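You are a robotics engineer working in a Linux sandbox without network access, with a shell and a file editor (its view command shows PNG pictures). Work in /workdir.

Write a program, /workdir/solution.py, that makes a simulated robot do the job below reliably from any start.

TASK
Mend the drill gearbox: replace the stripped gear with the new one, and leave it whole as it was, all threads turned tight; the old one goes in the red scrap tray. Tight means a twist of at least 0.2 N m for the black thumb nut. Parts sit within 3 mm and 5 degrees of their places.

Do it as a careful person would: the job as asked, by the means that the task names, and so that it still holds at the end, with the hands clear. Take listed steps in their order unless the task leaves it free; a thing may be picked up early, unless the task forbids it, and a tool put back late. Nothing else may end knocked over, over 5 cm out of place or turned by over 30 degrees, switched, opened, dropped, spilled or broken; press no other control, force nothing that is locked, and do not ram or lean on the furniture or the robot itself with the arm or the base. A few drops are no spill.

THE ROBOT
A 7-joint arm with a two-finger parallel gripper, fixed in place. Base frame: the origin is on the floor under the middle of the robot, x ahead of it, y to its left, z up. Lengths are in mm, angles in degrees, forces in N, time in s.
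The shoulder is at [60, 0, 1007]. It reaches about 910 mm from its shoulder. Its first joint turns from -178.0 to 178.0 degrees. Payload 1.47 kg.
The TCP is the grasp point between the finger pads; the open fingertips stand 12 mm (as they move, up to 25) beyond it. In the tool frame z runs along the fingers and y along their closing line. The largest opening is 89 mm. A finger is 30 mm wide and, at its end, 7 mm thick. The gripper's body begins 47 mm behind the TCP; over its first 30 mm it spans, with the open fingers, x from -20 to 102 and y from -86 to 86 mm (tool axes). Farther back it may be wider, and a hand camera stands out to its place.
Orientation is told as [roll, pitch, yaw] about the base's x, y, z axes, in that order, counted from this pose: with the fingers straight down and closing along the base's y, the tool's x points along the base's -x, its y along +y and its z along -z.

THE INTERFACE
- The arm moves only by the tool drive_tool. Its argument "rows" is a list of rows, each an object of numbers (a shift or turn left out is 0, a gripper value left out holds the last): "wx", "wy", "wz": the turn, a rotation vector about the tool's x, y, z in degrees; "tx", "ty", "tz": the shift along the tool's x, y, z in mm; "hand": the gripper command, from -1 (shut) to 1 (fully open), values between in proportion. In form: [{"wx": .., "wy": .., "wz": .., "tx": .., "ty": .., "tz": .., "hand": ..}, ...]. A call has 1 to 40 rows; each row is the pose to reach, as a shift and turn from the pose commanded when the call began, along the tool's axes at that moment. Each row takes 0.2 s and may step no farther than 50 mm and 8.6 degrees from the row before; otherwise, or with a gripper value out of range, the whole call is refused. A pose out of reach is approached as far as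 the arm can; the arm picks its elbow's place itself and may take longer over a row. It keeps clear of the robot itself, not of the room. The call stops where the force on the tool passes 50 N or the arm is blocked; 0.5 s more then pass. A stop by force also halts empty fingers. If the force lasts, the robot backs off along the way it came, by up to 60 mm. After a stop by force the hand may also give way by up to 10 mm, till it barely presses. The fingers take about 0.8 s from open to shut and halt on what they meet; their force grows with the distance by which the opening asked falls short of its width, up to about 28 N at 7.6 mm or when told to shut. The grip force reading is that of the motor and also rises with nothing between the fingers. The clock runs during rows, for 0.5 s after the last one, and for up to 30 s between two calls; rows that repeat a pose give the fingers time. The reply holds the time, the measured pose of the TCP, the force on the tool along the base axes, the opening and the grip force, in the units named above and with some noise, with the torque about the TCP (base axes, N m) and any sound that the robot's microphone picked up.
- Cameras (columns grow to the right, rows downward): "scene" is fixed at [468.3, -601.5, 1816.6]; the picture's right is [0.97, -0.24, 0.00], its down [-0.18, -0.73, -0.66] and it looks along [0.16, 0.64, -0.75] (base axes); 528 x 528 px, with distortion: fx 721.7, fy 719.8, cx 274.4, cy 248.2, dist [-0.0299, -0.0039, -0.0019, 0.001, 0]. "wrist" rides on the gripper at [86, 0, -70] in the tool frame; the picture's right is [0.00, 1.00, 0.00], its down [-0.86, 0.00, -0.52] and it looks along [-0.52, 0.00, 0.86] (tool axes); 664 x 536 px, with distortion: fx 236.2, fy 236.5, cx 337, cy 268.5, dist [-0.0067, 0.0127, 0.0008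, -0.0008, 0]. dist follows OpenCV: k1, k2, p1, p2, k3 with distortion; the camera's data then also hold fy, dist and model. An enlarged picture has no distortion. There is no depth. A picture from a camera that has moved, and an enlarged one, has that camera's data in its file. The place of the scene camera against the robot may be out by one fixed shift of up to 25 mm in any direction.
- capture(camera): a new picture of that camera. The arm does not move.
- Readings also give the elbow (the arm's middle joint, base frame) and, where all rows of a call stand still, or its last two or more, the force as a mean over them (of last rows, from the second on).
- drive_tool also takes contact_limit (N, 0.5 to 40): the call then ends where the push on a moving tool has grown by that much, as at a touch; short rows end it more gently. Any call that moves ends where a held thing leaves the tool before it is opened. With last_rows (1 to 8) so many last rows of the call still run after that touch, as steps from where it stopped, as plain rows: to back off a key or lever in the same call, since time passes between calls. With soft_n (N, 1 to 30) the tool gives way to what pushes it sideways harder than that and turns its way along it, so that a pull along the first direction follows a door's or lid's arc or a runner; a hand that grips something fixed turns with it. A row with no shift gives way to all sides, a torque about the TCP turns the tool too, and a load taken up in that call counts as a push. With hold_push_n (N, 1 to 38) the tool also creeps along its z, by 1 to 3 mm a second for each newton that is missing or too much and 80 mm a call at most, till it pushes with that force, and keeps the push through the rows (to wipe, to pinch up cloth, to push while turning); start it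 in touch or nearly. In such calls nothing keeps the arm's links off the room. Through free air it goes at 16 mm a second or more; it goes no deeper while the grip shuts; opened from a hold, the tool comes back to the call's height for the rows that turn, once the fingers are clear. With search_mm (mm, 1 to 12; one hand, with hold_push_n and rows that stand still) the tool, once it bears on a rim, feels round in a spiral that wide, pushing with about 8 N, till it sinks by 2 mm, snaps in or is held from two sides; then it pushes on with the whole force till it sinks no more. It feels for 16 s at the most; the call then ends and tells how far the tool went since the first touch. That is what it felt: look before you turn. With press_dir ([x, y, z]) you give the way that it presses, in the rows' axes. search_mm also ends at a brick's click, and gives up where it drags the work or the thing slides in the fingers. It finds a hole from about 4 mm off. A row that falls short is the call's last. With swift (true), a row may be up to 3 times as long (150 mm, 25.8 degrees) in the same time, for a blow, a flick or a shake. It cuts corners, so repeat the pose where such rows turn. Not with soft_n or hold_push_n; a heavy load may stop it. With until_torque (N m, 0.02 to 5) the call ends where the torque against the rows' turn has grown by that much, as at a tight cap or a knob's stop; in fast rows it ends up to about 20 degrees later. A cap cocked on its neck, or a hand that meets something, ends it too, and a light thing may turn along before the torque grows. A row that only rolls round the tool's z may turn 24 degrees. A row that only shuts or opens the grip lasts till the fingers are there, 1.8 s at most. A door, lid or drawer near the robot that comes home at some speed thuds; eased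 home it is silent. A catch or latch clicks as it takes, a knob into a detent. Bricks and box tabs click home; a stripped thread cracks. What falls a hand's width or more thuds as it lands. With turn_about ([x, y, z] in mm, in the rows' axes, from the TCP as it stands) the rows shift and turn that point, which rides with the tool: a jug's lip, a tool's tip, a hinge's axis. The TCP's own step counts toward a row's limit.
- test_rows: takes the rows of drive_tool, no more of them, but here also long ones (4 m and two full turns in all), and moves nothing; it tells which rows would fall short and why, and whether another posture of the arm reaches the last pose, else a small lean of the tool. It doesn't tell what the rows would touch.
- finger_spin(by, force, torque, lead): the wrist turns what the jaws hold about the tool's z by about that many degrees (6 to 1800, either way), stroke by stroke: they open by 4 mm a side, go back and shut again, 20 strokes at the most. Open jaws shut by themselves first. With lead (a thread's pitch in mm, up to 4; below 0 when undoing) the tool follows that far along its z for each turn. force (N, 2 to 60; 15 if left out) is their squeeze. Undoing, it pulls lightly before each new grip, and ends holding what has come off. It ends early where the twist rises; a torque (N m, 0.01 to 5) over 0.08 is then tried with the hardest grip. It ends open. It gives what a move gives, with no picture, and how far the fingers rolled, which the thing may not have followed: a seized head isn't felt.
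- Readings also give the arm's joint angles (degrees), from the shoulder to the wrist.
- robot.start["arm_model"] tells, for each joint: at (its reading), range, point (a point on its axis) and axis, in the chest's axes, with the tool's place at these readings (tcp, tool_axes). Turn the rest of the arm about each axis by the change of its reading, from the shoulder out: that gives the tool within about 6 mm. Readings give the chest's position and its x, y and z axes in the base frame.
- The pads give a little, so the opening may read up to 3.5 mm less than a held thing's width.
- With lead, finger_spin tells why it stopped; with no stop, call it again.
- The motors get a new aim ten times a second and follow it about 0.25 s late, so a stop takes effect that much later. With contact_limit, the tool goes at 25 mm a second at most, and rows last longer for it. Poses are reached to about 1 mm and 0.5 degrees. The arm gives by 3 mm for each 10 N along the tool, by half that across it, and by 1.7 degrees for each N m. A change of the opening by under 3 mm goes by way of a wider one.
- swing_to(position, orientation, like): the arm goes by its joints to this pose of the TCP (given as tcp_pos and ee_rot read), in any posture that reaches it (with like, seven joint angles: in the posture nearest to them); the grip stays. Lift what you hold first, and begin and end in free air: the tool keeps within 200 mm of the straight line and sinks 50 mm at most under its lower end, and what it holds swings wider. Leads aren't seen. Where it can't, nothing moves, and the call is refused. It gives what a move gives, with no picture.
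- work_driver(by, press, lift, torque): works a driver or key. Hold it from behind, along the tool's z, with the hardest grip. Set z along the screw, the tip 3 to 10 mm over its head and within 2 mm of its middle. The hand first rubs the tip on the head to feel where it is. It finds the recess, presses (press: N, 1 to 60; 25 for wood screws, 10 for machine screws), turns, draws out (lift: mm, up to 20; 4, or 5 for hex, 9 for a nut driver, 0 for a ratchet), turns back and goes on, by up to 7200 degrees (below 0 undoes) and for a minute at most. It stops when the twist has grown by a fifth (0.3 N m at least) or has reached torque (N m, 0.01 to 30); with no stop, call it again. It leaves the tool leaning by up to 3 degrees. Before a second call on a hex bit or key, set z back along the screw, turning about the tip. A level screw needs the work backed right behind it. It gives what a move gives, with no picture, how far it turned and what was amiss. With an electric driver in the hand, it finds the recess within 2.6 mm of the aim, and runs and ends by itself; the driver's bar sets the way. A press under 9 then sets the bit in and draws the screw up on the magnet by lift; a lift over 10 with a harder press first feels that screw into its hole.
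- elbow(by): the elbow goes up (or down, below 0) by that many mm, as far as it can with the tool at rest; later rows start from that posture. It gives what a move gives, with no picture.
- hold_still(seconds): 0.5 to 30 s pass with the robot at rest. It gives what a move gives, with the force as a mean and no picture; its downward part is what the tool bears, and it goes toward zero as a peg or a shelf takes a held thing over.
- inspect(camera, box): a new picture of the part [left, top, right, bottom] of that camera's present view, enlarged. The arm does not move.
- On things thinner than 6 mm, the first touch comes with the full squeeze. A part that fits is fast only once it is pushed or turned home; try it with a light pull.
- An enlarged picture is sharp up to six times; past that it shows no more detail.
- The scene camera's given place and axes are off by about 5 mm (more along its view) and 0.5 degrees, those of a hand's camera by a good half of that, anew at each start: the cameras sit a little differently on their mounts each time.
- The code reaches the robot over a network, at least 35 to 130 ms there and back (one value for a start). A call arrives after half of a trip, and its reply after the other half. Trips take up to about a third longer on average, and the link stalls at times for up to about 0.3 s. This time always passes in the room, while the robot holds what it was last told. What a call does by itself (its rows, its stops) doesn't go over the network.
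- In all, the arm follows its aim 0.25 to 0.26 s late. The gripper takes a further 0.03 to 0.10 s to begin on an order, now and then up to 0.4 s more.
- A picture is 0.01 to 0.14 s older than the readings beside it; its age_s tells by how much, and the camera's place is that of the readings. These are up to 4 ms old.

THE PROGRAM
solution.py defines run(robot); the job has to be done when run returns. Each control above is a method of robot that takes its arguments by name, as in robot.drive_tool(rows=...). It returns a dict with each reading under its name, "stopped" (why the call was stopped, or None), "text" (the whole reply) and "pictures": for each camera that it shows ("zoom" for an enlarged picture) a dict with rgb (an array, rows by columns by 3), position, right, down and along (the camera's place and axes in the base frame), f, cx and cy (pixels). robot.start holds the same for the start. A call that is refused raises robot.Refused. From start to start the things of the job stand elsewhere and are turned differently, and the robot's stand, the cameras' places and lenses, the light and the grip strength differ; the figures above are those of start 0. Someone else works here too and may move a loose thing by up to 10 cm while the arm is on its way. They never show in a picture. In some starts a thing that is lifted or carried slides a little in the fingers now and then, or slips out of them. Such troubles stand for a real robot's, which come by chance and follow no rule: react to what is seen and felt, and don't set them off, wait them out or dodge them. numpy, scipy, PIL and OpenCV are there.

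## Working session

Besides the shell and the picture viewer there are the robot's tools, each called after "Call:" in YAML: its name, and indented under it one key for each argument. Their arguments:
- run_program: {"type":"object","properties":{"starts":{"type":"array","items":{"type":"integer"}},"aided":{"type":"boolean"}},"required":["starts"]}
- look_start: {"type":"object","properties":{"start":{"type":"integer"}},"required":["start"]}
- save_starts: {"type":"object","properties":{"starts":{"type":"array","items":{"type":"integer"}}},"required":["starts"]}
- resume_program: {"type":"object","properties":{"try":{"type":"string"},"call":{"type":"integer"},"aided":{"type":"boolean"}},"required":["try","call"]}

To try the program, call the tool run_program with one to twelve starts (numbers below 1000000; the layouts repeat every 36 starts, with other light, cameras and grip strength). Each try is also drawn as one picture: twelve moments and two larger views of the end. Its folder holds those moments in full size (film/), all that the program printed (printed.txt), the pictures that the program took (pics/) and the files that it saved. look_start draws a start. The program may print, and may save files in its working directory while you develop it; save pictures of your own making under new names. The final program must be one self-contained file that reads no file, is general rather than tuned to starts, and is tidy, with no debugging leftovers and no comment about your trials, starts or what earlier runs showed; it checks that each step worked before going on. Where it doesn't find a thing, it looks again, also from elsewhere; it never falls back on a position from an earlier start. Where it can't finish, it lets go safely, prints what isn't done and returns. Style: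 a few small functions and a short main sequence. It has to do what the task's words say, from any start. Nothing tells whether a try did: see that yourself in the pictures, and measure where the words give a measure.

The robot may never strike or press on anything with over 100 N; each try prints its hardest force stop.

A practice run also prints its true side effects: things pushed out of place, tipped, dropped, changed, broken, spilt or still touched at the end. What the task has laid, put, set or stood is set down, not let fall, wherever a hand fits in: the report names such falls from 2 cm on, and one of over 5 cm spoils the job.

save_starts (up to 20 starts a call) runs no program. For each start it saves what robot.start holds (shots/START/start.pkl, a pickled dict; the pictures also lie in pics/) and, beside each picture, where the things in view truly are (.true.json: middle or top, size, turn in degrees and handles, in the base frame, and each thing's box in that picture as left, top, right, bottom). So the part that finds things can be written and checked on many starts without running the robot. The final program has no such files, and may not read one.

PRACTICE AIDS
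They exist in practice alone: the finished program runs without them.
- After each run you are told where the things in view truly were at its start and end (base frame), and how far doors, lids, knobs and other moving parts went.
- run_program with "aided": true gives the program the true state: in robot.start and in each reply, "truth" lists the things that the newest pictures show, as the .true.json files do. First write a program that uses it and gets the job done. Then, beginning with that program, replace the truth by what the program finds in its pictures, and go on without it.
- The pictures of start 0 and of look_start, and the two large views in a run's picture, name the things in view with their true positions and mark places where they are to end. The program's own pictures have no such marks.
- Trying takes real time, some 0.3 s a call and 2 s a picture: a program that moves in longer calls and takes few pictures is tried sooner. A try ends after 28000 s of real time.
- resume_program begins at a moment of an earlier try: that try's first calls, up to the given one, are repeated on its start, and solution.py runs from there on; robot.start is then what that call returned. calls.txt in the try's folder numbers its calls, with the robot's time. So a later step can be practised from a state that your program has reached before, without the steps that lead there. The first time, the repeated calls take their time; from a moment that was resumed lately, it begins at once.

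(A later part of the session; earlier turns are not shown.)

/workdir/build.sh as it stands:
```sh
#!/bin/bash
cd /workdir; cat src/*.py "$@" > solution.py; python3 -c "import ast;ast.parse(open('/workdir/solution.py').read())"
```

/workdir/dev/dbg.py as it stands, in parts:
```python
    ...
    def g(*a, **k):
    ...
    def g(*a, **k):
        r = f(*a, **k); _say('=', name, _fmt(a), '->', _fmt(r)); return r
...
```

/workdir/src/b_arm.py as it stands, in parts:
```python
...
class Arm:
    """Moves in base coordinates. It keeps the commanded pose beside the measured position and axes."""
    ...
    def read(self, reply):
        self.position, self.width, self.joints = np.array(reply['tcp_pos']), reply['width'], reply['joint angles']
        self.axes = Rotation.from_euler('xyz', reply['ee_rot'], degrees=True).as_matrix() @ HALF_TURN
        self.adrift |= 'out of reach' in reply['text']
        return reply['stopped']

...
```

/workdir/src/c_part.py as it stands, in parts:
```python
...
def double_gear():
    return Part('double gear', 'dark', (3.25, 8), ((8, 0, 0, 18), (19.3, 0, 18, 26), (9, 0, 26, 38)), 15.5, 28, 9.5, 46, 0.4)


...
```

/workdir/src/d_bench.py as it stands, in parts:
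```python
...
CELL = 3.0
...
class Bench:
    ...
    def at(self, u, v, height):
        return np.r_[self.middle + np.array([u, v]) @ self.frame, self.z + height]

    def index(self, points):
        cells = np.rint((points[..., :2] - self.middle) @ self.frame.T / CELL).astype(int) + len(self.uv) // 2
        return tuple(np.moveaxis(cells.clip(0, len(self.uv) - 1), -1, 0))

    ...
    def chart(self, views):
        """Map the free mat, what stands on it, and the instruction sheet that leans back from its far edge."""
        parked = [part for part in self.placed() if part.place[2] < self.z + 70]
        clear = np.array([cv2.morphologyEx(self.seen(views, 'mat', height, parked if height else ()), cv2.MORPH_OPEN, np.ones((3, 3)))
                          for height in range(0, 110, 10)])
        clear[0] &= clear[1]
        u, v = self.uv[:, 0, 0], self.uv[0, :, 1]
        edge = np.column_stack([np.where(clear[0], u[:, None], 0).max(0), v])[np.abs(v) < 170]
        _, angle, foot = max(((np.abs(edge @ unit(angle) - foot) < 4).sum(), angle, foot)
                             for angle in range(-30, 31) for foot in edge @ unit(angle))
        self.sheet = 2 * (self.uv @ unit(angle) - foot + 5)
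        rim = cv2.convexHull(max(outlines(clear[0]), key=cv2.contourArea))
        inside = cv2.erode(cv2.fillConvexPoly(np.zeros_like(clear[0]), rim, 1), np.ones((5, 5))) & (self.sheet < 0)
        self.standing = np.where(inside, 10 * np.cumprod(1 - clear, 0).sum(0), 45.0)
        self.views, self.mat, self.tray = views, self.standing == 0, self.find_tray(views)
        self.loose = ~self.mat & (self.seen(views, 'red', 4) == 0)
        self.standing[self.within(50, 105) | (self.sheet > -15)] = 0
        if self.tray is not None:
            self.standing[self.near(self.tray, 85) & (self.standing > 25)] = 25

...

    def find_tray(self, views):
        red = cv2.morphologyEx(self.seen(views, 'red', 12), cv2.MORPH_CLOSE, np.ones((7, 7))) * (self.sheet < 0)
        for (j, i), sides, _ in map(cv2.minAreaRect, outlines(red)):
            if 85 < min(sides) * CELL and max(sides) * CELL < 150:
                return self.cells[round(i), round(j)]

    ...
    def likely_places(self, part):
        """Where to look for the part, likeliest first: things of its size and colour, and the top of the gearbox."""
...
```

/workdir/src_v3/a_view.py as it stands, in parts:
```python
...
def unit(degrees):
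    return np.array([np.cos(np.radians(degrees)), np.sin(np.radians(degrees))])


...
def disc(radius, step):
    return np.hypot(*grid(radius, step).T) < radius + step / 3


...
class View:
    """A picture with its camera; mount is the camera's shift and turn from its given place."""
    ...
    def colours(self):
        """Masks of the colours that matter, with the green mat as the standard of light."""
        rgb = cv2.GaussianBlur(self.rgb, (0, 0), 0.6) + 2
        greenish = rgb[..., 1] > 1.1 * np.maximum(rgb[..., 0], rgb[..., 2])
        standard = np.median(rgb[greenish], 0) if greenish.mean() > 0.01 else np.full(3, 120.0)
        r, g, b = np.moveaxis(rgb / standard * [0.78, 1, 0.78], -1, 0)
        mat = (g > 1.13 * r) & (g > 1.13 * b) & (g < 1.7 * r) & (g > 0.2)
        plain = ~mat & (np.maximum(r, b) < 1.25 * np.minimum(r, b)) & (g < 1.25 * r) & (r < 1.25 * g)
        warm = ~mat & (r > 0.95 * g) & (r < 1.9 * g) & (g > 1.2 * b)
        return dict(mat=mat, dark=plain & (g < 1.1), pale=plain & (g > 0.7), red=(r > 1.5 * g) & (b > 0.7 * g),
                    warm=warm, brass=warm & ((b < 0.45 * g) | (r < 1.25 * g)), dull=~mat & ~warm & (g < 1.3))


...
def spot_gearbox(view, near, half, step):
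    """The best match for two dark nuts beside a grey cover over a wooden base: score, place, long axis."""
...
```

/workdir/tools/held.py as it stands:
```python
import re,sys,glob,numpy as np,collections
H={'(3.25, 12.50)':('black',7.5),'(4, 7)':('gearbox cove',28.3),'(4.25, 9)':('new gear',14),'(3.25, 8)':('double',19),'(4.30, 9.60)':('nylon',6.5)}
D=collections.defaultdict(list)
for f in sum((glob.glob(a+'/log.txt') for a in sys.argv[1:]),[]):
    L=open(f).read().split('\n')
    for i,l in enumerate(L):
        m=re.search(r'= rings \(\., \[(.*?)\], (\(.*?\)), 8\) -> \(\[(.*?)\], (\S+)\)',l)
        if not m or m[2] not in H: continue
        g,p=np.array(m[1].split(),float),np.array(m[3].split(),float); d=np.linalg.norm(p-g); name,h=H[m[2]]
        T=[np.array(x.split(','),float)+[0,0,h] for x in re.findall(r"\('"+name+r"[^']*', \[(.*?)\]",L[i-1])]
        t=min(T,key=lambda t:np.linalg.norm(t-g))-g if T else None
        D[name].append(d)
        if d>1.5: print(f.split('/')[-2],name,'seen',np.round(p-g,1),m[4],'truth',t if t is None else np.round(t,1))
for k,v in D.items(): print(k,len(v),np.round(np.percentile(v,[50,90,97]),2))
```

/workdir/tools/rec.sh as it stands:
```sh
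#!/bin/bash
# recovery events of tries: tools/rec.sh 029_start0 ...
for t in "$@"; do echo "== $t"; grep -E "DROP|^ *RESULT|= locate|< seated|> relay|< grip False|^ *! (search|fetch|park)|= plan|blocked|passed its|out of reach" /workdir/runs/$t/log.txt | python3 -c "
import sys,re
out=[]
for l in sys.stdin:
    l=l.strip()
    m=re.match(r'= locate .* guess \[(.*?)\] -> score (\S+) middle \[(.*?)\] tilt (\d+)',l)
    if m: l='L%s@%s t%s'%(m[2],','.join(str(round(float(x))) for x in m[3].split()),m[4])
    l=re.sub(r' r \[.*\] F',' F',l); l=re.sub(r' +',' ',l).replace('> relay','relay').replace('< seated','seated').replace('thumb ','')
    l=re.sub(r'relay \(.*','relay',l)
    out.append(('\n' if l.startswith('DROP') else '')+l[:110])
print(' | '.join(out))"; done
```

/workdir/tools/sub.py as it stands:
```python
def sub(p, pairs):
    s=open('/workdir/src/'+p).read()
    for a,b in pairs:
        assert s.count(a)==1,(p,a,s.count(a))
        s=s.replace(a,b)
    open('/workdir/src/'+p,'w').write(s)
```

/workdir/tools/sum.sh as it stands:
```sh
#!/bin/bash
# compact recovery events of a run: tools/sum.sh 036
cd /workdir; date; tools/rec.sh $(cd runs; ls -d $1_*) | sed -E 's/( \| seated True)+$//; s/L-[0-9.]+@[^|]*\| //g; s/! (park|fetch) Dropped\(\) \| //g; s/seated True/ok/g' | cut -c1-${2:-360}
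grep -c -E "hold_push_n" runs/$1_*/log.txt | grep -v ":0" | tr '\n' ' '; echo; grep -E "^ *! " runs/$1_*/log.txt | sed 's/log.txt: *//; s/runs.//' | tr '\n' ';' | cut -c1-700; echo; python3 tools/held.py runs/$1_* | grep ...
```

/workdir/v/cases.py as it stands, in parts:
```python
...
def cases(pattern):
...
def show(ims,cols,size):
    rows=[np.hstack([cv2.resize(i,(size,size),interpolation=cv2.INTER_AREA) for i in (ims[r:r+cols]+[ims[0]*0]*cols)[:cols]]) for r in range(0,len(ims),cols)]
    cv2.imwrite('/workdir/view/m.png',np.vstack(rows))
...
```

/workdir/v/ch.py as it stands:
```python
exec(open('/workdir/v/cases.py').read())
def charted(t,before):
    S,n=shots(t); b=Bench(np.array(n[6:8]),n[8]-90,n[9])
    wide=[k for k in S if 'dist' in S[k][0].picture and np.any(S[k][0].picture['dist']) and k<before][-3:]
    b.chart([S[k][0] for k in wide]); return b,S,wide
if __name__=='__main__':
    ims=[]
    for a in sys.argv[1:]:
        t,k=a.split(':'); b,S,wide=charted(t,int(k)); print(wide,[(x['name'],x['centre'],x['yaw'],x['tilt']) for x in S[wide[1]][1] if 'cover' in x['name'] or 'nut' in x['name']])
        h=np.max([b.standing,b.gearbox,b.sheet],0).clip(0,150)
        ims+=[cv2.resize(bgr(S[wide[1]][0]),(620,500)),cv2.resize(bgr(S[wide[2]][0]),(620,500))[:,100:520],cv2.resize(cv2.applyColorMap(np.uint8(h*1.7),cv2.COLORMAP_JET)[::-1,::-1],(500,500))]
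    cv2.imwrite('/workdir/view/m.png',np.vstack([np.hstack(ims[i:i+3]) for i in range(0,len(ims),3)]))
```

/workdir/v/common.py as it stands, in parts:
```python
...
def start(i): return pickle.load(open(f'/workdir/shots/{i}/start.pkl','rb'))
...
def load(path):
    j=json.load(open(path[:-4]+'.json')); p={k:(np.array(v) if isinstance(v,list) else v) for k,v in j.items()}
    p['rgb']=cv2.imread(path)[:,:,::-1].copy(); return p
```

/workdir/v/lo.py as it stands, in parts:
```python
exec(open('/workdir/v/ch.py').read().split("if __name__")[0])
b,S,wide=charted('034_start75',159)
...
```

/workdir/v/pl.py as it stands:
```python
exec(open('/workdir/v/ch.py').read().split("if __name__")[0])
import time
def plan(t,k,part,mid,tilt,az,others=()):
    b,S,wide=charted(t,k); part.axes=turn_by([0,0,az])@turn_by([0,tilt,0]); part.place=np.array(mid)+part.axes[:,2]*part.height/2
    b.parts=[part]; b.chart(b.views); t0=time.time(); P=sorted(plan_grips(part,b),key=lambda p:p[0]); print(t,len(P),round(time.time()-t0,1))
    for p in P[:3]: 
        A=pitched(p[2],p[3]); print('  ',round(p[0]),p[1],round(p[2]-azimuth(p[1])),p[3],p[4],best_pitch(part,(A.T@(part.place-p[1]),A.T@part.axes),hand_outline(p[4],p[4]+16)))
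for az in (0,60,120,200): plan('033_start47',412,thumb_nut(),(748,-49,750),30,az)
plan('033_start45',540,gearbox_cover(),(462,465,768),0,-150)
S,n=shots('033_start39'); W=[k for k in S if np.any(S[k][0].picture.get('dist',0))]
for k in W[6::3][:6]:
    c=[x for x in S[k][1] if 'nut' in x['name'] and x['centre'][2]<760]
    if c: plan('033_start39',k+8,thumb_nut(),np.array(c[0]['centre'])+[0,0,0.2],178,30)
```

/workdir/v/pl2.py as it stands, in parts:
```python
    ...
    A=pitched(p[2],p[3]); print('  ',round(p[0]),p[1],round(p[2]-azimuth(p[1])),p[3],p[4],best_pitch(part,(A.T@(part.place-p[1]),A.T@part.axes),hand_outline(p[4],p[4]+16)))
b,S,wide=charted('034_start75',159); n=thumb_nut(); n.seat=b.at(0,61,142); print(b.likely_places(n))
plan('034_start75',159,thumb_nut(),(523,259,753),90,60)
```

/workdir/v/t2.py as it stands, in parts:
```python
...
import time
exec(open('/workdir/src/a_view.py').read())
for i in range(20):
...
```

Call:
save_starts:
  starts: [180,181,182,183,184,185,186,187,188,189,190,191,192,193,194,195,196,197,198,199]

```text
shots/180: start.pkl, pics/000_scene.true.json, pics/000_wrist.true.json
shots/181: start.pkl, pics/000_scene.true.json, pics/000_wrist.true.json
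shots/182: start.pkl, pics/000_scene.true.json, pics/000_wrist.true.json
shots/183: start.pkl, pics/000_scene.true.json, pics/000_wrist.true.json
shots/184: start.pkl, pics/000_scene.true.json, pics/000_wrist.true.json
shots/185: start.pkl, pics/000_scene.true.json, pics/000_wrist.true.json
shots/186: start.pkl, pics/000_scene.true.json, pics/000_wrist.true.json
shots/187: start.pkl, pics/000_scene.true.json, pics/000_wrist.true.json
shots/188: start.pkl, pics/000_scene.true.json, pics/000_wrist.true.json
shots/189: start.pkl, pics/000_scene.true.json, pics/000_wrist.true.json
shots/190: start.pkl, pics/000_scene.true.json, pics/000_wrist.true.json
shots/191: start.pkl, pics/000_scene.true.json, pics/000_wrist.true.json
shots/192: start.pkl, pics/000_scene.true.json, pics/000_wrist.true.json
shots/193: start.pkl, pics/000_scene.true.json, pics/000_wrist.true.json
shots/194: start.pkl, pics/000_scene.true.json, pics/000_wrist.true.json
shots/195: start.pkl, pics/000_scene.true.json, pics/000_wrist.true.json
shots/196: start.pkl, pics/000_scene.true.json, pics/000_wrist.true.json
shots/197: start.pkl, pics/000_scene.true.json, pics/000_wrist.true.json
shots/198: start.pkl, pics/000_scene.true.json, pics/000_wrist.true.json
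shots/199: start.pkl, pics/000_scene.true.json, pics/000_wrist.true.json
```

Call:
save_starts:
  starts: [216,217,218,219,220,221,222,223,224,225,226,227,228,229,230,231,232,233,234,235]

```text
shots/216: start.pkl, pics/000_scene.true.json, pics/000_wrist.true.json
shots/217: start.pkl, pics/000_scene.true.json, pics/000_wrist.true.json
shots/218: start.pkl, pics/000_scene.true.json, pics/000_wrist.true.json
shots/219: start.pkl, pics/000_scene.true.json, pics/000_wrist.true.json
shots/220: start.pkl, pics/000_scene.true.json, pics/000_wrist.true.json
shots/221: start.pkl, pics/000_scene.true.json, pics/000_wrist.true.json
shots/222: start.pkl, pics/000_scene.true.json, pics/000_wrist.true.json
shots/223: start.pkl, pics/000_scene.true.json, pics/000_wrist.true.json
shots/224: start.pkl, pics/000_scene.true.json, pics/000_wrist.true.json
shots/225: start.pkl, pics/000_scene.true.json, pics/000_wrist.true.json
shots/226: start.pkl, pics/000_scene.true.json, pics/000_wrist.true.json
shots/227: start.pkl, pics/000_scene.true.json, pics/000_wrist.true.json
shots/228: start.pkl, pics/000_scene.true.json, pics/000_wrist.true.json
shots/229: start.pkl, pics/000_scene.true.json, pics/000_wrist.true.json
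shots/230: start.pkl, pics/000_scene.true.json, pics/000_wrist.true.json
shots/231: start.pkl, pics/000_scene.true.json, pics/000_wrist.true.json
shots/232: start.pkl, pics/000_scene.true.json, pics/000_wrist.true.json
shots/233: start.pkl, pics/000_scene.true.json, pics/000_wrist.true.json
shots/234: start.pkl, pics/000_scene.true.json, pics/000_wrist.true.json
shots/235: start.pkl, pics/000_scene.true.json, pics/000_wrist.true.json
```

Call:
save_starts:
  starts: [252,253,254,255,256,257,258,259,260,261,262,263,264,265,266,267,268,269,270,271]

```text
shots/252: start.pkl, pics/000_scene.true.json, pics/000_wrist.true.json
shots/253: start.pkl, pics/000_scene.true.json, pics/000_wrist.true.json
shots/254: start.pkl, pics/000_scene.true.json, pics/000_wrist.true.json
shots/255: start.pkl, pics/000_scene.true.json, pics/000_wrist.true.json
shots/256: start.pkl, pics/000_scene.true.json, pics/000_wrist.true.json
shots/257: start.pkl, pics/000_scene.true.json, pics/000_wrist.true.json
shots/258: start.pkl, pics/000_scene.true.json, pics/000_wrist.true.json
shots/259: start.pkl, pics/000_scene.true.json, pics/000_wrist.true.json
shots/260: start.pkl, pics/000_scene.true.json, pics/000_wrist.true.json
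shots/261: start.pkl, pics/000_scene.true.json, pics/000_wrist.true.json
shots/262: start.pkl, pics/000_scene.true.json, pics/000_wrist.true.json
shots/263: start.pkl, pics/000_scene.true.json, pics/000_wrist.true.json
shots/264: start.pkl, pics/000_scene.true.json, pics/000_wrist.true.json
shots/265: start.pkl, pics/000_scene.true.json, pics/000_wrist.true.json
shots/266: start.pkl, pics/000_scene.true.json, pics/000_wrist.true.json
shots/267: start.pkl, pics/000_scene.true.json, pics/000_wrist.true.json
shots/268: start.pkl, pics/000_scene.true.json, pics/000_wrist.true.json
shots/269: start.pkl, pics/000_scene.true.json, pics/000_wrist.true.json
shots/270: start.pkl, pics/000_scene.true.json, pics/000_wrist.true.json
shots/271: start.pkl, pics/000_scene.true.json, pics/000_wrist.true.json
```

Call:
save_starts:
  starts: [111,288,289,290,291,292,293,294,295,296,297,298,299,300,301,302,303,304,305,306]

```text
shots/111: start.pkl, pics/000_scene.true.json, pics/000_wrist.true.json
shots/288: start.pkl, pics/000_scene.true.json, pics/000_wrist.true.json
shots/289: start.pkl, pics/000_scene.true.json, pics/000_wrist.true.json
shots/290: start.pkl, pics/000_scene.true.json, pics/000_wrist.true.json
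shots/291: start.pkl, pics/000_scene.true.json, pics/000_wrist.true.json
shots/292: start.pkl, pics/000_scene.true.json, pics/000_wrist.true.json
shots/293: start.pkl, pics/000_scene.true.json, pics/000_wrist.true.json
shots/294: start.pkl, pics/000_scene.true.json, pics/000_wrist.true.json
shots/295: start.pkl, pics/000_scene.true.json, pics/000_wrist.true.json
shots/296: start.pkl, pics/000_scene.true.json, pics/000_wrist.true.json
shots/297: start.pkl, pics/000_scene.true.json, pics/000_wrist.true.json
shots/298: start.pkl, pics/000_scene.true.json, pics/000_wrist.true.json
shots/299: start.pkl, pics/000_scene.true.json, pics/000_wrist.true.json
shots/300: start.pkl, pics/000_scene.true.json, pics/000_wrist.true.json
shots/301: start.pkl, pics/000_scene.true.json, pics/000_wrist.true.json
shots/302: start.pkl, pics/000_scene.true.json, pics/000_wrist.true.json
shots/303: start.pkl, pics/000_scene.true.json, pics/000_wrist.true.json
shots/304: start.pkl, pics/000_scene.true.json, pics/000_wrist.true.json
shots/305: start.pkl, pics/000_scene.true.json, pics/000_wrist.true.json
shots/306: start.pkl, pics/000_scene.true.json, pics/000_wrist.true.json
```

```bash
cd /workdir && cat > v/cast.py <<'E'
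exec(open('/workdir/v/cases.py').read())
import json
R={}
for d in sorted(os.listdir('/workdir/shots'),key=int):
    st=pickle.load(open(f'/workdir/shots/{d}/start.pkl','rb'))
    for cam in ('wrist','scene'):
        rgb=cv2.GaussianBlur(np.float32(st['pictures'][cam]['rgb']),(0,0),0.6)+2; r,g,b=np.moveaxis(rgb,-1,0)
        old=g>1.1*np.maximum(r,b); new=(g*g>1.3*r*b)&(g>0.98*np.maximum(r,b))&(rgb.max(-1)<245)
        s=np.median(rgb[new],0) if new.any() else np.ones(3)
        R[int(d),cam]=(round(old.mean(),3),round(new.mean(),3),round(s[0]/s[1],2),round(s[2]/s[1],2),round(s[1]**2/s[0]/s[2],2),int(s[1]))
for cam in ('wrist','scene'):
    A={k[0]:v for k,v in R.items() if k[1]==cam and v[1]>0.03}; M=np.array(list(A.values())); print(cam,len(A)); print(np.percentile(M,[0,3,50,97,100],axis=0).round(2))
    for c,n in ((2,'r/g'),(3,'b/g'),(4,'gg/rb'),(5,'g')):
        o=sorted(A,key=lambda k:A[k][c]); print(n,'low',o[:4],'high',o[-4:])
    print('few',[(k[0],float(v[1])) for k,v in R.items() if k[1]==cam and v[1]<=0.03])
E
python3 v/cast.py
```

```text
wrist 120
[[  0.04   0.07   0.69   0.68   1.55  99.  ]
 [  0.09   0.09   0.75   0.7    1.58 108.71]
 [  0.15   0.16   0.8    0.75   1.66 136.  ]
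 [  0.27   0.27   0.86   0.8    1.77 173.86]
 [  0.35   0.36   0.92   0.83   1.81 195.  ]]
r/g low [144, 151, 188, 1] high [225, 3, 181, 111]
b/g low [2, 145, 111, 181] high [292, 8, 144, 188]
gg/rb low [3, 8, 111, 254] high [267, 302, 255, 145]
g low [196, 235, 155, 264] high [3, 257, 194, 229]
few []
scene 120
[[  0.     0.18   0.71   0.69   1.5   90.  ]
 [  0.2    0.21   0.74   0.71   1.58  95.57]
 [  0.26   0.26   0.8    0.74   1.67 117.5 ]
 [  0.35   0.36   0.85   0.8    1.78 146.43]
 [  0.43   0.44   0.93   0.82   1.81 175.  ]]
r/g low [299, 151, 193, 144] high [302, 296, 190, 224]
b/g low [2, 224, 197, 6] high [146, 198, 295, 299]
gg/rb low [190, 150, 295, 224] high [229, 256, 266, 197]
g low [234, 235, 266, 191] high [223, 288, 306, 254]
few []
```

```bash
cd /workdir && cat > /tmp/e.py <<'E'
exec(open('/workdir/tools/sub.py').read())
sub('a_view.py',[
("""with the green mat as the standard of light.\"\"\"""","""with the green mat as the standard of light; glare has no colour cast.\"\"\""""),
("""        greenish = rgb[..., 1] > 1.1 * np.maximum(rgb[..., 0], rgb[..., 2])
""","""        r, g, b = np.moveaxis(rgb, -1, 0)
        greenish = (g * g > 1.3 * r * b) & (g > 1.02 * np.maximum(r, b))
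"""),
("""        r, g, b = np.moveaxis(rgb / standard * [0.78, 1, 0.78], -1, 0)
""","""        r, g, b = np.moveaxis(rgb / np.where(g[..., None] > 240, standard[1], standard / [0.78, 1, 0.78]), -1, 0)
"""),
])
E
python3 /tmp/e.py; cat > v/spot.py <<'E'
exec(open('/workdir/v/cases.py').read())
import json
out=[]
for d in sorted(os.listdir('/workdir/shots'),key=int):
    st=pickle.load(open(f'/workdir/shots/{d}/start.pkl','rb'))
    s,p,a=spot_gearbox(View(st['pictures']['scene']),np.array([300.,0]),850,5)
    ref=None
    for e in os.listdir('/workdir/shots'):
        if int(e)%36==int(d)%36:
            for cam in ('scene','wrist'):
                T=json.load(open(f'/workdir/shots/{e}/pics/000_{cam}.true.json')); T=T if isinstance(T,list) else T.get('things',T)
                for t in T:
                    if t['name']=='gearbox cover': ref=np.array(t['centre'][:2])
    out.append((round(float(s),2),int(d),round(float(np.linalg.norm(p-ref)))))
print(sorted(out)[:14]); print([o for o in out if o[2]>40 and o[0]>0.25])
E
timeout 560 python3 v/spot.py
```

```text
[(0.28, 190, 29), (0.48, 264, 5), (0.52, 297, 32), (0.54, 162, 36), (0.55, 269, 20), (0.55, 300, 16), (0.56, 151, 47), (0.56, 181, 25), (0.56, 186, 22), (0.57, 260, 47), (0.57, 270, 18), (0.57, 291, 7), (0.58, 231, 18), (0.58, 301, 23)]
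[(0.61, 16, 46), (0.69, 148, 46), (0.56, 151, 47), (0.68, 155, 42), (0.57, 260, 47), (0.64, 304, 51)]
```

```bash
cd /workdir && grep -n "likely\|DROP\|left the tool\|thud" runs/037_start18/log.txt | cut -c1-210 | tail -6; k=$(grep -B1 "= likely (., double" runs/037_start18/log.txt | grep -o "#[0-9]*" | head -1 | tr -d '#'); echo $k; python3 v/ch.py 037_start18:$((k+1))
```

```text
37:    = likely (., new gear) -> ([651.99  89.17 753.09], [ 577.15 -279.86  753.09], [ 481.15 -285.9   753.09], [ 475.17 -330.91  753.09], [565.    80.13 874.09], [565.02  30.13 874.09])
213:      #164 drive 2  t 320.1 p [565.7, 95.8, 904.3] r [0.3, -0.1, -89.8] F [0.6, 0.2, 2.5] Tz 0.03 w 0.0 q [3, -79] stopped in row 1: the held thing left the tool; the commanded pose is now t
315:      #222 drive 7  t 389.5 p [568.9, -94.5, 947.9] r [-0.1, 0.0, 169.7] F [-0.4, -0.6, -0.9] Tz -0.01 w 0.1 q [-2, -1]  heard: thud
316:      #223 drive 14  t 390.3 p [569.2, -94.1, 948.1] r [-0.1, 0.0, 169.7] F [0.0, -0.1, -0.3] Tz -0.02 w 0.1 q [-2, -1] stopped in row 2: the held thing left the tool; the commanded pose is now t
338:        = likely (., double gear) -> ([565.    80.13 849.09], [565.02  30.13 849.09], [564.97 130.13 849.09], [396.94 200.06 758.09])
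383:        = likely (., double gear) -> ([565.    80.13 849.09], [565.02  30.13 849.09], [564.97 130.13 849.09])
240
[234, 237, 240] [('gearbox cover', [451.0, 147.0, 768.0], -51.0, 0), ('black thumb nut', [643.0, 194.0, 747.0], 174.0, 0), ('black thumb nut', [620.0, -57.0, 747.0], 67.0, 0)]
```

View /workdir/view/m.png

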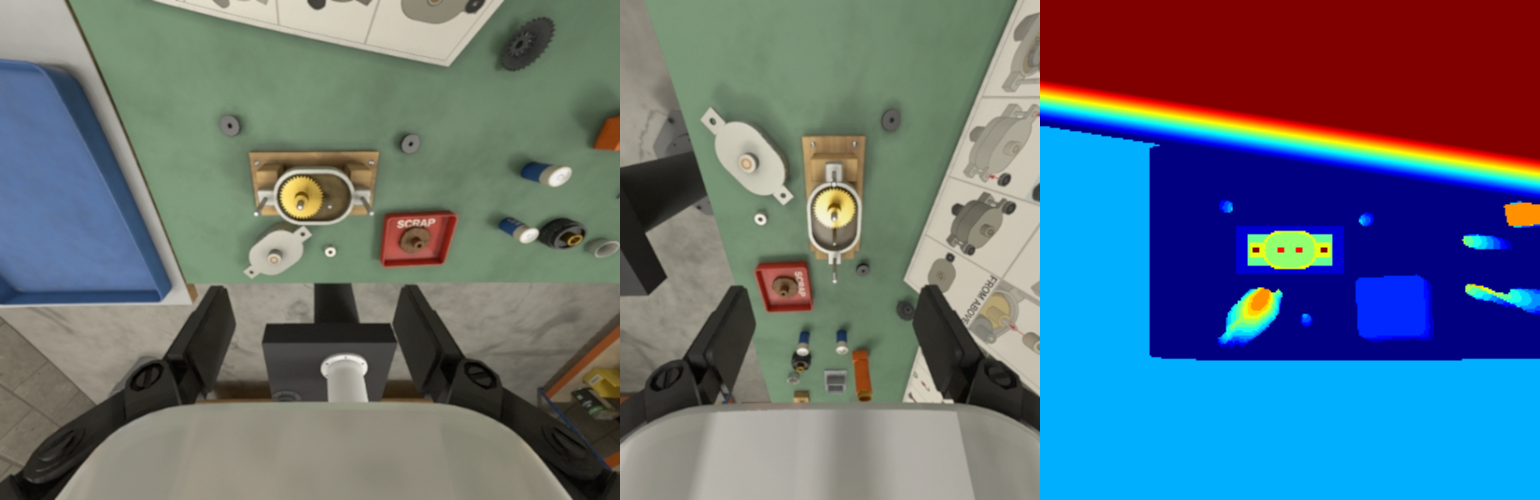

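```bash
cd /workdir && cat > /tmp/e.py <<'E'
exec(open('/workdir/tools/sub.py').read())
sub('d_bench.py',[
("""        u, v = self.uv[:, 0, 0], self.uv[0, :, 1]
        edge = np.column_stack([np.where(clear[0], u[:, None], 0).max(0), v])[np.abs(v) < 170]
        _, angle, foot = max(((np.abs(edge @ unit(angle) - foot) < 4).sum(), angle, foot)
                             for angle in range(-30, 31) for foot in edge @ unit(angle))
        self.sheet = 2 * (self.uv @ unit(angle) - foot + 5)
""","""        self.sheet = self.find_sheet(clear[0])
"""),
("""    def find_tray(self, views):""","""    def find_sheet(self, clear):
        \"\"\"The height of the instruction sheet over each cell, from where the clear mat ends; below 0 off the sheet.\"\"\"
        u, v = self.uv[:, 0, 0], self.uv[0, :, 1]
        edge = np.column_stack([np.where(clear, u[:, None], 0).max(0), v])[np.abs(v) < 170]
        _, angle, foot = max(((np.abs(edge @ unit(angle) - foot) < 4).sum(), angle, foot)
                             for angle in range(-30, 31) for foot in edge @ unit(angle))
        heights = 2 * (self.uv @ unit(angle) - foot + 5)
        hidden = cv2.dilate(cv2.erode(1 - clear, np.uint8(disc(35, CELL))), np.uint8(disc(60, CELL)))
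        return np.where(hidden | (heights > 130), heights, -99)

    def find_tray(self, views):"""),
("""\"\"\"Map the free mat, what stands on it, and the instruction sheet that leans back from its far edge.\"\"\"""","""\"\"\"Map the free mat, what stands on it, and the instruction sheet that leans back behind the gearbox.\"\"\""""),
])
E
python3 /tmp/e.py; cat > v/ch2.py <<'E'
exec(open('/workdir/v/ch.py').read().split("if __name__")[0])
ims=[]
for t,k in [('037_start18',241),('037_start108',45),('037_start114',45),('037_start118',45),('034_start75',159),('034_start81',200),('034_start83',60),('033_start45',60)]:
    b,S,wide=charted(t,k); h=np.max([b.standing,b.gearbox,b.sheet],0).clip(0,150)
    im=cv2.applyColorMap(np.uint8(h*1.7),cv2.COLORMAP_JET)
    lf=[x for s in S.values() for x in s[1] if x['name']=='gearbox leaflet']
    if lf:
        c=np.array(lf[0]['centre'],float); 
        if t=='037_start18': print(lf[0])
        for s in (-1,1): i,j=b.index(c+s*np.r_[lf[0]['size'][0]/2*unit(lf[0]['yaw']),0]); cv2.circle(im,(int(j),int(i)),3,(255,255,255),-1)
    ims.append(im[::-1,::-1].copy())
    if t=='037_start18':
        p=double_gear(); p.seat=b.at(0,0,100); print(np.round(b.likely_places(p)))
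show(ims,4,360)
E
python3 v/ch2.py
```

```text
{'name': 'gearbox leaflet', 'centre': [833.0, 105.0, 873.0], 'size': [420.0, 193.0, 265.0], 'yaw': -99.0, 'tilt': 0, 'foot_top_z': [740.0, 1005.0]}
[[ 619.  -58.  758.]
 [ 643.  194.  758.]
 [ 577. -274.  758.]
 [ 481. -280.  758.]
 [ 478. -322.  758.]
 [ 565.   80.  849.]
 [ 565.   30.  849.]
 [ 565.  130.  849.]]
```

View /workdir/view/m.png

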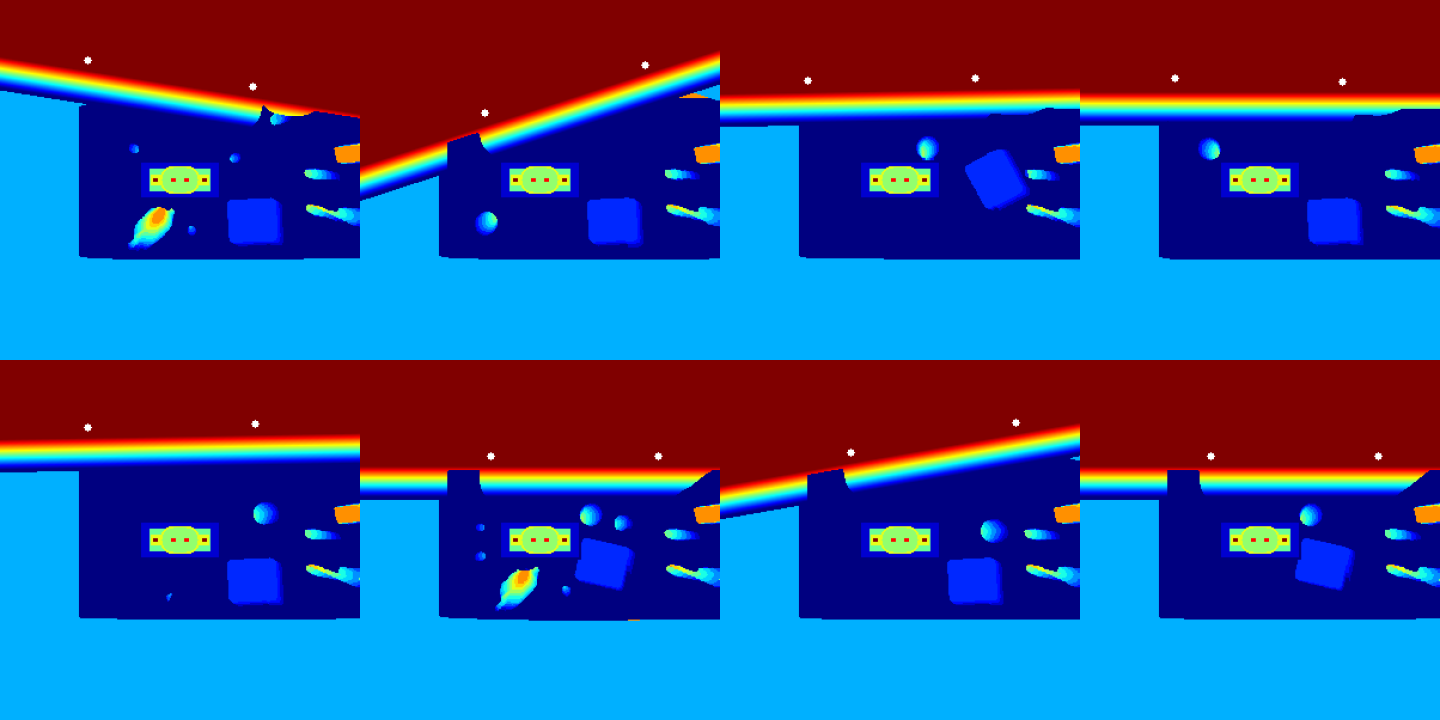

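```bash
cd /workdir && cat > v/t1.py <<'E'
exec(open('/workdir/v/pl.py').read().split("for az in")[0])
b0,S,w=charted('037_start18',45); b,S,wide=charted('037_start18',241); b.foreign=b0.loose
p=double_gear(); p.seat=b.at(0,0,100); print(np.round(b.likely_places(p)))
print([x for x in S[237][1]+S[240][1] if 'double' in x['name']][:1])
for az in (0,90,180,270): plan('037_start18',241,double_gear(),(718,-165,757),135,az)
E
python3 v/t1.py 2>&1 | cut -c1-150; ./build.sh dev/dbg.py
```

```text
[[ 619.  -58.  758.]
 [ 643.  194.  758.]
 [ 715. -166.  758.]
 [ 472.  107.  758.]
 [ 400.  200.  758.]
 [ 565.   80.  849.]
 [ 565.   30.  849.]
 [ 565.  130.  849.]]
[{'name': 'double gear', 'centre': [718.0, -165.0, 757.0], 'size': [39.0, 39.0, 38.0], 'yaw': -8.0, 'tilt': 122, 'foot_top_z': [726.0, 787.0]}]
037_start18 8 0.9
   249 [ 686.92 -165.    780.1 ] 15 30 18 (np.int64(45), np.float64(119.99999999999999))
   265 [ 697.31 -165.    786.1 ] 15 30 18 (np.int64(45), np.float64(119.99999999999999))
   287 [ 695.38 -165.    779.62] 15 45 18 (np.int64(45), np.float64(135.0))
037_start18 1 0.9
   440 [ 694.56 -167.12  765.59] 15 45 38.6 (np.int64(-30), np.float64(100.54529058949957))
037_start18 1 0.8
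   138 [ 696.68 -165.    765.59] 15 45 38.6 (np.int64(-30), np.float64(60.00000000000001))
037_start18 1 0.9
   440 [ 694.56 -162.88  765.59] 14 45 38.6 (np.int64(-30), np.float64(100.54529058949957))
```

Call:
run_program:
  starts: [111,181,144,188,151,229,194,196,235,190,108,18]
  aided: true

```text
start 111: the program ran to its end; ended at 782 s after 416 calls; force stops 0; side effects: none; picture: runs/043_start111/film.png
truly, at the start (base frame, mm): new gear middle [732.0, 17.0, 754.0], turned -97.0 degrees; gearbox cover middle [665.0, 230.0, 858.0], turned -90.0 degrees; black thumb nut middle [665.0, 291.0, 875.0], turned -90.0 degrees; black thumb nut middle [665.0, 169.0, 875.0], turned -90.0 degrees; scrap top [565.0, 50.0, 744.0], turned -87.0 degrees; dry cell middle [590.0, -110.0, 765.0], turned -65.0 degrees
truly, at the end (base frame, mm): gearbox cover middle [666.0, 230.0, 858.0], turned -90.0 degrees; black thumb nut middle [665.0, 291.0, 875.0], turned -86.0 degrees; black thumb nut middle [665.0, 169.0, 875.0], turned -169.0 degrees; stripped gear middle [563.0, 49.0, 758.0], turned -175.0 degrees; scrap top [565.0, 50.0, 744.0], turned -87.0 degrees; red scrap tray middle [565.0, 50.0, 752.0], turned -87.0 degrees; dry cell middle [590.0, -110.0, 765.0], turned -65.0 degrees

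start 181: the program ran to its end; ended at 917 s after 494 calls; force stops 0; side effects: none; picture: runs/043_start181/film.png
truly, at the start (base frame, mm): new gear middle [854.0, 96.0, 754.0], turned -167.0 degrees; gearbox cover middle [715.0, 130.0, 858.0], turned -90.0 degrees; black thumb nut middle [715.0, 191.0, 875.0], turned -90.0 degrees; black thumb nut middle [715.0, 69.0, 875.0], turned -90.0 degrees; scrap top [615.0, -50.0, 744.0], turned -87.0 degrees; lamp head middle [625.0, -300.0, 758.0], turned 90.0 degrees; dry cell middle [640.0, -210.0, 765.0], turned -65.0 degrees
truly, at the end (base frame, mm): gearbox cover middle [715.0, 129.0, 858.0], turned -90.0 degrees; black thumb nut middle [715.0, 191.0, 875.0], turned -108.0 degrees; black thumb nut middle [715.0, 69.0, 875.0], turned 84.0 degrees; stripped gear middle [611.0, -48.0, 758.0], turned 174.0 degrees; scrap top [615.0, -50.0, 744.0], turned -87.0 degrees; red scrap tray middle [615.0, -50.0, 752.0], turned -87.0 degrees; dry cell middle [640.0, -210.0, 765.0], turned -65.0 degrees

start 144: the program ran to its end; ended at 731 s after 373 calls; force stops 0; side effects: none; picture: runs/043_start144/film.png
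truly, at the start (base frame, mm): new gear middle [606.0, 314.0, 754.0], turned -102.0 degrees; gearbox cover middle [715.0, 180.0, 858.0], turned -90.0 degrees; black thumb nut middle [715.0, 241.0, 875.0], turned -90.0 degrees; black thumb nut middle [715.0, 119.0, 875.0], turned -90.0 degrees; scrap top [615.0, 0.0, 744.0], turned -87.0 degrees; red scrap tray middle [615.0, 0.0, 752.0], turned -87.0 degrees; dry cell middle [640.0, -160.0, 765.0], turned -65.0 degrees; lamp head middle [625.0, -250.0, 758.0], turned 90.0 degrees
truly, at the end (base frame, mm): gearbox cover middle [715.0, 181.0, 858.0], turned -90.0 degrees; black thumb nut middle [715.0, 241.0, 875.0], turned -96.0 degrees; black thumb nut middle [715.0, 119.0, 875.0], turned 161.0 degrees; stripped gear middle [613.0, 0.0, 758.0], turned 180.0 degrees; scrap top [615.0, 0.0, 744.0], turned -87.0 degrees; red scrap tray middle [615.0, 0.0, 752.0], turned -87.0 degrees; gearbox leaflet middle [943.0, 119.0, 873.0], turned -73.0 degrees; dry cell middle [640.0, -160.0, 765.0], turned -65.0 degrees

start 188: the program ran to its end; ended at 365 s after 176 calls; force stops 0; side effects: gb cover on the floor; gb cover is still touched; picture: runs/043_start188/film.png
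truly, at the start (base frame, mm): new gear middle [450.0, -9.0, 754.0], turned -110.0 degrees; gearbox cover middle [565.0, 80.0, 858.0], turned -90.0 degrees; black thumb nut middle [565.0, 141.0, 875.0], turned -90.0 degrees; black thumb nut middle [565.0, 19.0, 875.0], turned -90.0 degrees; scrap top [696.0, 7.0, 744.0], turned 175.0 degrees; dry cell middle [490.0, -260.0, 765.0], turned -65.0 degrees; dry cell middle [580.0, -255.0, 765.0], turned -90.0 degrees; lamp head middle [475.0, -350.0, 758.0], turned 90.0 degrees; lamp handle middle [630.0, -340.0, 794.0], turned -78.0 degrees
truly, at the end (base frame, mm): new gear middle [450.0, -9.0, 754.0], turned -110.0 degrees; double gear middle [565.0, 62.0, 837.0], turned -90.0 degrees; nylon bush middle [565.0, 96.0, 852.0], turned -90.0 degrees; gearbox cover middle [168.0, 115.0, 89.0], turned -173.0 degrees; black thumb nut middle [643.0, 195.0, 747.0], turned 174.0 degrees; black thumb nut middle [536.0, -70.0, 747.0], turned 67.0 degrees; stripped gear middle [565.0, 96.0, 832.0], turned -90.0 degrees; scrap top [696.0, 7.0, 744.0], turned 175.0 degrees; red scrap tray middle [696.0, 7.0, 752.0], turned 175.0 degrees; dry cell middle [490.0, -260.0, 765.0], turned -65.0 degrees
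Stopped: the cover was not found. Not done: open gearbox, scrap stripped gear, fit gears, close gearbox

start 151: the program ran to its end; ended at 728 s after 395 calls; force stops 0; side effects: none; picture: runs/043_start151/film.png
truly, at the start (base frame, mm): new gear middle [593.0, -492.0, 754.0], turned 88.0 degrees; gearbox cover middle [597.0, -343.0, 858.0], turned -135.0 degrees; black thumb nut middle [641.0, -300.0, 875.0], turned -135.0 degrees; black thumb nut middle [554.0, -386.0, 875.0], turned -135.0 degrees; scrap top [431.0, -523.0, 744.0], turned -43.0 degrees; dry cell middle [304.0, -530.0, 765.0], turned -110.0 degrees; red scrap tray middle [431.0, -523.0, 752.0], turned -43.0 degrees; dry cell middle [371.0, -591.0, 765.0], turned -135.0 degrees; lamp head middle [230.0, -583.0, 758.0], turned 45.0 degrees
truly, at the end (base frame, mm): gearbox cover middle [597.0, -344.0, 858.0], turned -135.0 degrees; black thumb nut middle [641.0, -300.0, 875.0], turned -157.0 degrees; black thumb nut middle [554.0, -386.0, 875.0], turned 59.0 degrees; stripped gear middle [427.0, -521.0, 758.0], turned 125.0 degrees; scrap top [431.0, -523.0, 744.0], turned -43.0 degrees; red scrap tray middle [431.0, -523.0, 752.0], turned -43.0 degrees; dry cell middle [304.0, -530.0, 765.0], turned -110.0 degrees

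start 229: the program ran to its end; ended at 746 s after 400 calls; force stops 0; side effects: none; picture: runs/043_start229/film.png
truly, at the start (base frame, mm): new gear middle [319.0, 637.0, 754.0], turned 146.0 degrees; gearbox cover middle [378.0, 491.0, 858.0], turned -45.0 degrees; black thumb nut middle [335.0, 535.0, 875.0], turned -45.0 degrees; black thumb nut middle [421.0, 448.0, 875.0], turned -45.0 degrees; scrap top [435.0, 293.0, 744.0], turned -42.0 degrees
truly, at the end (base frame, mm): gearbox cover middle [379.0, 492.0, 858.0], turned -45.0 degrees; black thumb nut middle [335.0, 535.0, 875.0], turned -43.0 degrees; black thumb nut middle [421.0, 448.0, 875.0], turned -132.0 degrees; stripped gear middle [432.0, 294.0, 758.0], turned -142.0 degrees; scrap top [435.0, 293.0, 744.0], turned -42.0 degrees; red scrap tray middle [435.0, 293.0, 752.0], turned -42.0 degrees; gearbox leaflet middle [559.0, 678.0, 873.0], turned -45.0 degrees; dry cell middle [566.0, 198.0, 765.0], turned -20.0 degrees

start 194: the program ran to its end; ended at 717 s after 376 calls; force stops 0; side effects: none; picture: runs/043_start194/film.png
truly, at the start (base frame, mm): new gear middle [708.0, -54.0, 754.0], turned -164.0 degrees; gearbox cover middle [665.0, 130.0, 858.0], turned -90.0 degrees; black thumb nut middle [665.0, 191.0, 875.0], turned -90.0 degrees; black thumb nut middle [665.0, 69.0, 875.0], turned -90.0 degrees; scrap top [565.0, -50.0, 744.0], turned -87.0 degrees
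truly, at the end (base frame, mm): gearbox cover middle [666.0, 130.0, 858.0], turned -90.0 degrees; black thumb nut middle [665.0, 191.0, 875.0], turned -88.0 degrees; black thumb nut middle [665.0, 69.0, 875.0], turned 71.0 degrees; stripped gear middle [564.0, -50.0, 758.0], turned 174.0 degrees; scrap top [565.0, -50.0, 744.0], turned -87.0 degrees; red scrap tray middle [565.0, -50.0, 752.0], turned -87.0 degrees; gearbox leaflet middle [927.0, 61.0, 873.0], turned -84.0 degrees; dry cell middle [590.0, -210.0, 765.0], turned -65.0 degrees

start 196: the program ran to its end; ended at 842 s after 431 calls; force stops 0; side effects: none; picture: runs/043_start196/film.png
truly, at the start (base frame, mm): new gear middle [719.0, 33.0, 754.0], turned 102.0 degrees; gearbox cover middle [665.0, 180.0, 858.0], turned -90.0 degrees; black thumb nut middle [665.0, 241.0, 875.0], turned -90.0 degrees; black thumb nut middle [665.0, 119.0, 875.0], turned -90.0 degrees; scrap top [565.0, 0.0, 744.0], turned -87.0 degrees; lamp head middle [575.0, -250.0, 758.0], turned 90.0 degrees; reflector middle [545.0, -340.0, 748.0], turned 90.0 degrees; dry cell middle [590.0, -160.0, 765.0], turned -65.0 degrees; dry cell middle [680.0, -155.0, 765.0], turned -90.0 degrees; lamp handle middle [730.0, -240.0, 794.0], turned -78.0 degrees
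truly, at the end (base frame, mm): gearbox cover middle [666.0, 180.0, 858.0], turned -90.0 degrees; black thumb nut middle [665.0, 241.0, 875.0], turned -84.0 degrees; black thumb nut middle [665.0, 119.0, 875.0], turned 79.0 degrees; stripped gear middle [563.0, 1.0, 758.0], turned 180.0 degrees; scrap top [565.0, 0.0, 744.0], turned -87.0 degrees; red scrap tray middle [565.0, 0.0, 752.0], turned -87.0 degrees; dry cell middle [590.0, -160.0, 765.0], turned -65.0 degrees

start 235: the program ran to its end; ended at 730 s after 377 calls; force stops 0; side effects: none; picture: runs/043_start235/film.png
truly, at the start (base frame, mm): new gear middle [623.0, -107.0, 754.0], turned -4.0 degrees; gearbox cover middle [565.0, 80.0, 858.0], turned -90.0 degrees; black thumb nut middle [565.0, 141.0, 875.0], turned -90.0 degrees; black thumb nut middle [565.0, 19.0, 875.0], turned -90.0 degrees; scrap top [465.0, -100.0, 744.0], turned -87.0 degrees; red scrap tray middle [465.0, -100.0, 752.0], turned -87.0 degrees; dry cell middle [490.0, -260.0, 765.0], turned -65.0 degrees
truly, at the end (base frame, mm): gearbox cover middle [566.0, 80.0, 858.0], turned -90.0 degrees; black thumb nut middle [565.0, 141.0, 875.0], turned -86.0 degrees; black thumb nut middle [565.0, 19.0, 875.0], turned -158.0 degrees; stripped gear middle [465.0, -97.0, 758.0], turned 166.0 degrees; scrap top [465.0, -100.0, 744.0], turned -87.0 degrees; red scrap tray middle [465.0, -100.0, 752.0], turned -87.0 degrees; dry cell middle [490.0, -260.0, 765.0], turned -65.0 degrees

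start 190: the program ran to its end; ended at 903 s after 476 calls; force stops 0; side effects: none; picture: runs/043_start190/film.png
truly, at the start (base frame, mm): new gear middle [644.0, -193.0, 754.0], turned -59.0 degrees; gearbox cover middle [565.0, -320.0, 858.0], turned -90.0 degrees; black thumb nut middle [565.0, -259.0, 875.0], turned -90.0 degrees; black thumb nut middle [565.0, -381.0, 875.0], turned -90.0 degrees; scrap top [465.0, -500.0, 744.0], turned -87.0 degrees; blue tray middle [520.0, 130.0, 760.0], turned -90.0 degrees
truly, at the end (base frame, mm): gearbox cover middle [566.0, -321.0, 858.0], turned -90.0 degrees; black thumb nut middle [565.0, -259.0, 875.0], turned -128.0 degrees; black thumb nut middle [565.0, -381.0, 875.0], turned -124.0 degrees; stripped gear middle [464.0, -496.0, 758.0], turned -51.0 degrees; scrap top [465.0, -500.0, 744.0], turned -87.0 degrees; red scrap tray middle [465.0, -500.0, 752.0], turned -87.0 degrees; gearbox leaflet middle [815.0, -318.0, 873.0], turned -91.0 degrees; dry cell middle [490.0, -660.0, 765.0], turned -65.0 degrees

start 108: the program ran to its end; ended at 974 s after 507 calls; force stops 0; side effects: none; picture: runs/043_start108/film.png
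truly, at the start (base frame, mm): new gear middle [606.0, 314.0, 754.0], turned -102.0 degrees; gearbox cover middle [715.0, 180.0, 858.0], turned -90.0 degrees; black thumb nut middle [715.0, 241.0, 875.0], turned -90.0 degrees; black thumb nut middle [715.0, 119.0, 875.0], turned -90.0 degrees; scrap top [615.0, 0.0, 744.0], turned -87.0 degrees; red scrap tray middle [615.0, 0.0, 752.0], turned -87.0 degrees
truly, at the end (base frame, mm): gearbox cover middle [714.0, 180.0, 858.0], turned -90.0 degrees; black thumb nut middle [715.0, 241.0, 875.0], turned -137.0 degrees; black thumb nut middle [715.0, 119.0, 875.0], turned -161.0 degrees; stripped gear middle [613.0, 0.0, 758.0], turned 179.0 degrees; scrap top [615.0, 0.0, 744.0], turned -87.0 degrees; red scrap tray middle [615.0, 0.0, 752.0], turned -87.0 degrees; gearbox leaflet middle [943.0, 119.0, 873.0], turned -73.0 degrees; dry cell middle [640.0, -160.0, 765.0], turned -65.0 degrees

start 18: the program ran to its end; ended at 668 s after 374 calls; force stops 0; side effects: none; picture: runs/043_start18/film.png
truly, at the start (base frame, mm): new gear middle [652.0, 91.0, 754.0], turned -151.0 degrees; gearbox cover middle [565.0, 80.0, 858.0], turned -90.0 degrees; black thumb nut middle [565.0, 141.0, 875.0], turned -90.0 degrees; black thumb nut middle [565.0, 19.0, 875.0], turned -90.0 degrees; scrap top [465.0, -100.0, 744.0], turned -87.0 degrees
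truly, at the end (base frame, mm): gearbox cover middle [566.0, 79.0, 858.0], turned -90.0 degrees; black thumb nut middle [565.0, 141.0, 875.0], turned -80.0 degrees; black thumb nut middle [565.0, 19.0, 875.0], turned -145.0 degrees; stripped gear middle [464.0, -97.0, 758.0], turned 166.0 degrees; scrap top [465.0, -100.0, 744.0], turned -87.0 degrees; red scrap tray middle [465.0, -100.0, 752.0], turned -87.0 degrees; gearbox leaflet middle [833.0, 105.0, 873.0], turned -99.0 degrees; dry cell middle [490.0, -260.0, 765.0], turned -65.0 degrees
```

```bash
cd /workdir && tools/sum.sh 038 260
```

```text
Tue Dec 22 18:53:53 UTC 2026

ls: cannot access '038_*': No such file or directory
grep: runs/038_*/log.txt: No such file or directory
grep: runs/038_*/log.txt: No such file or directory
```

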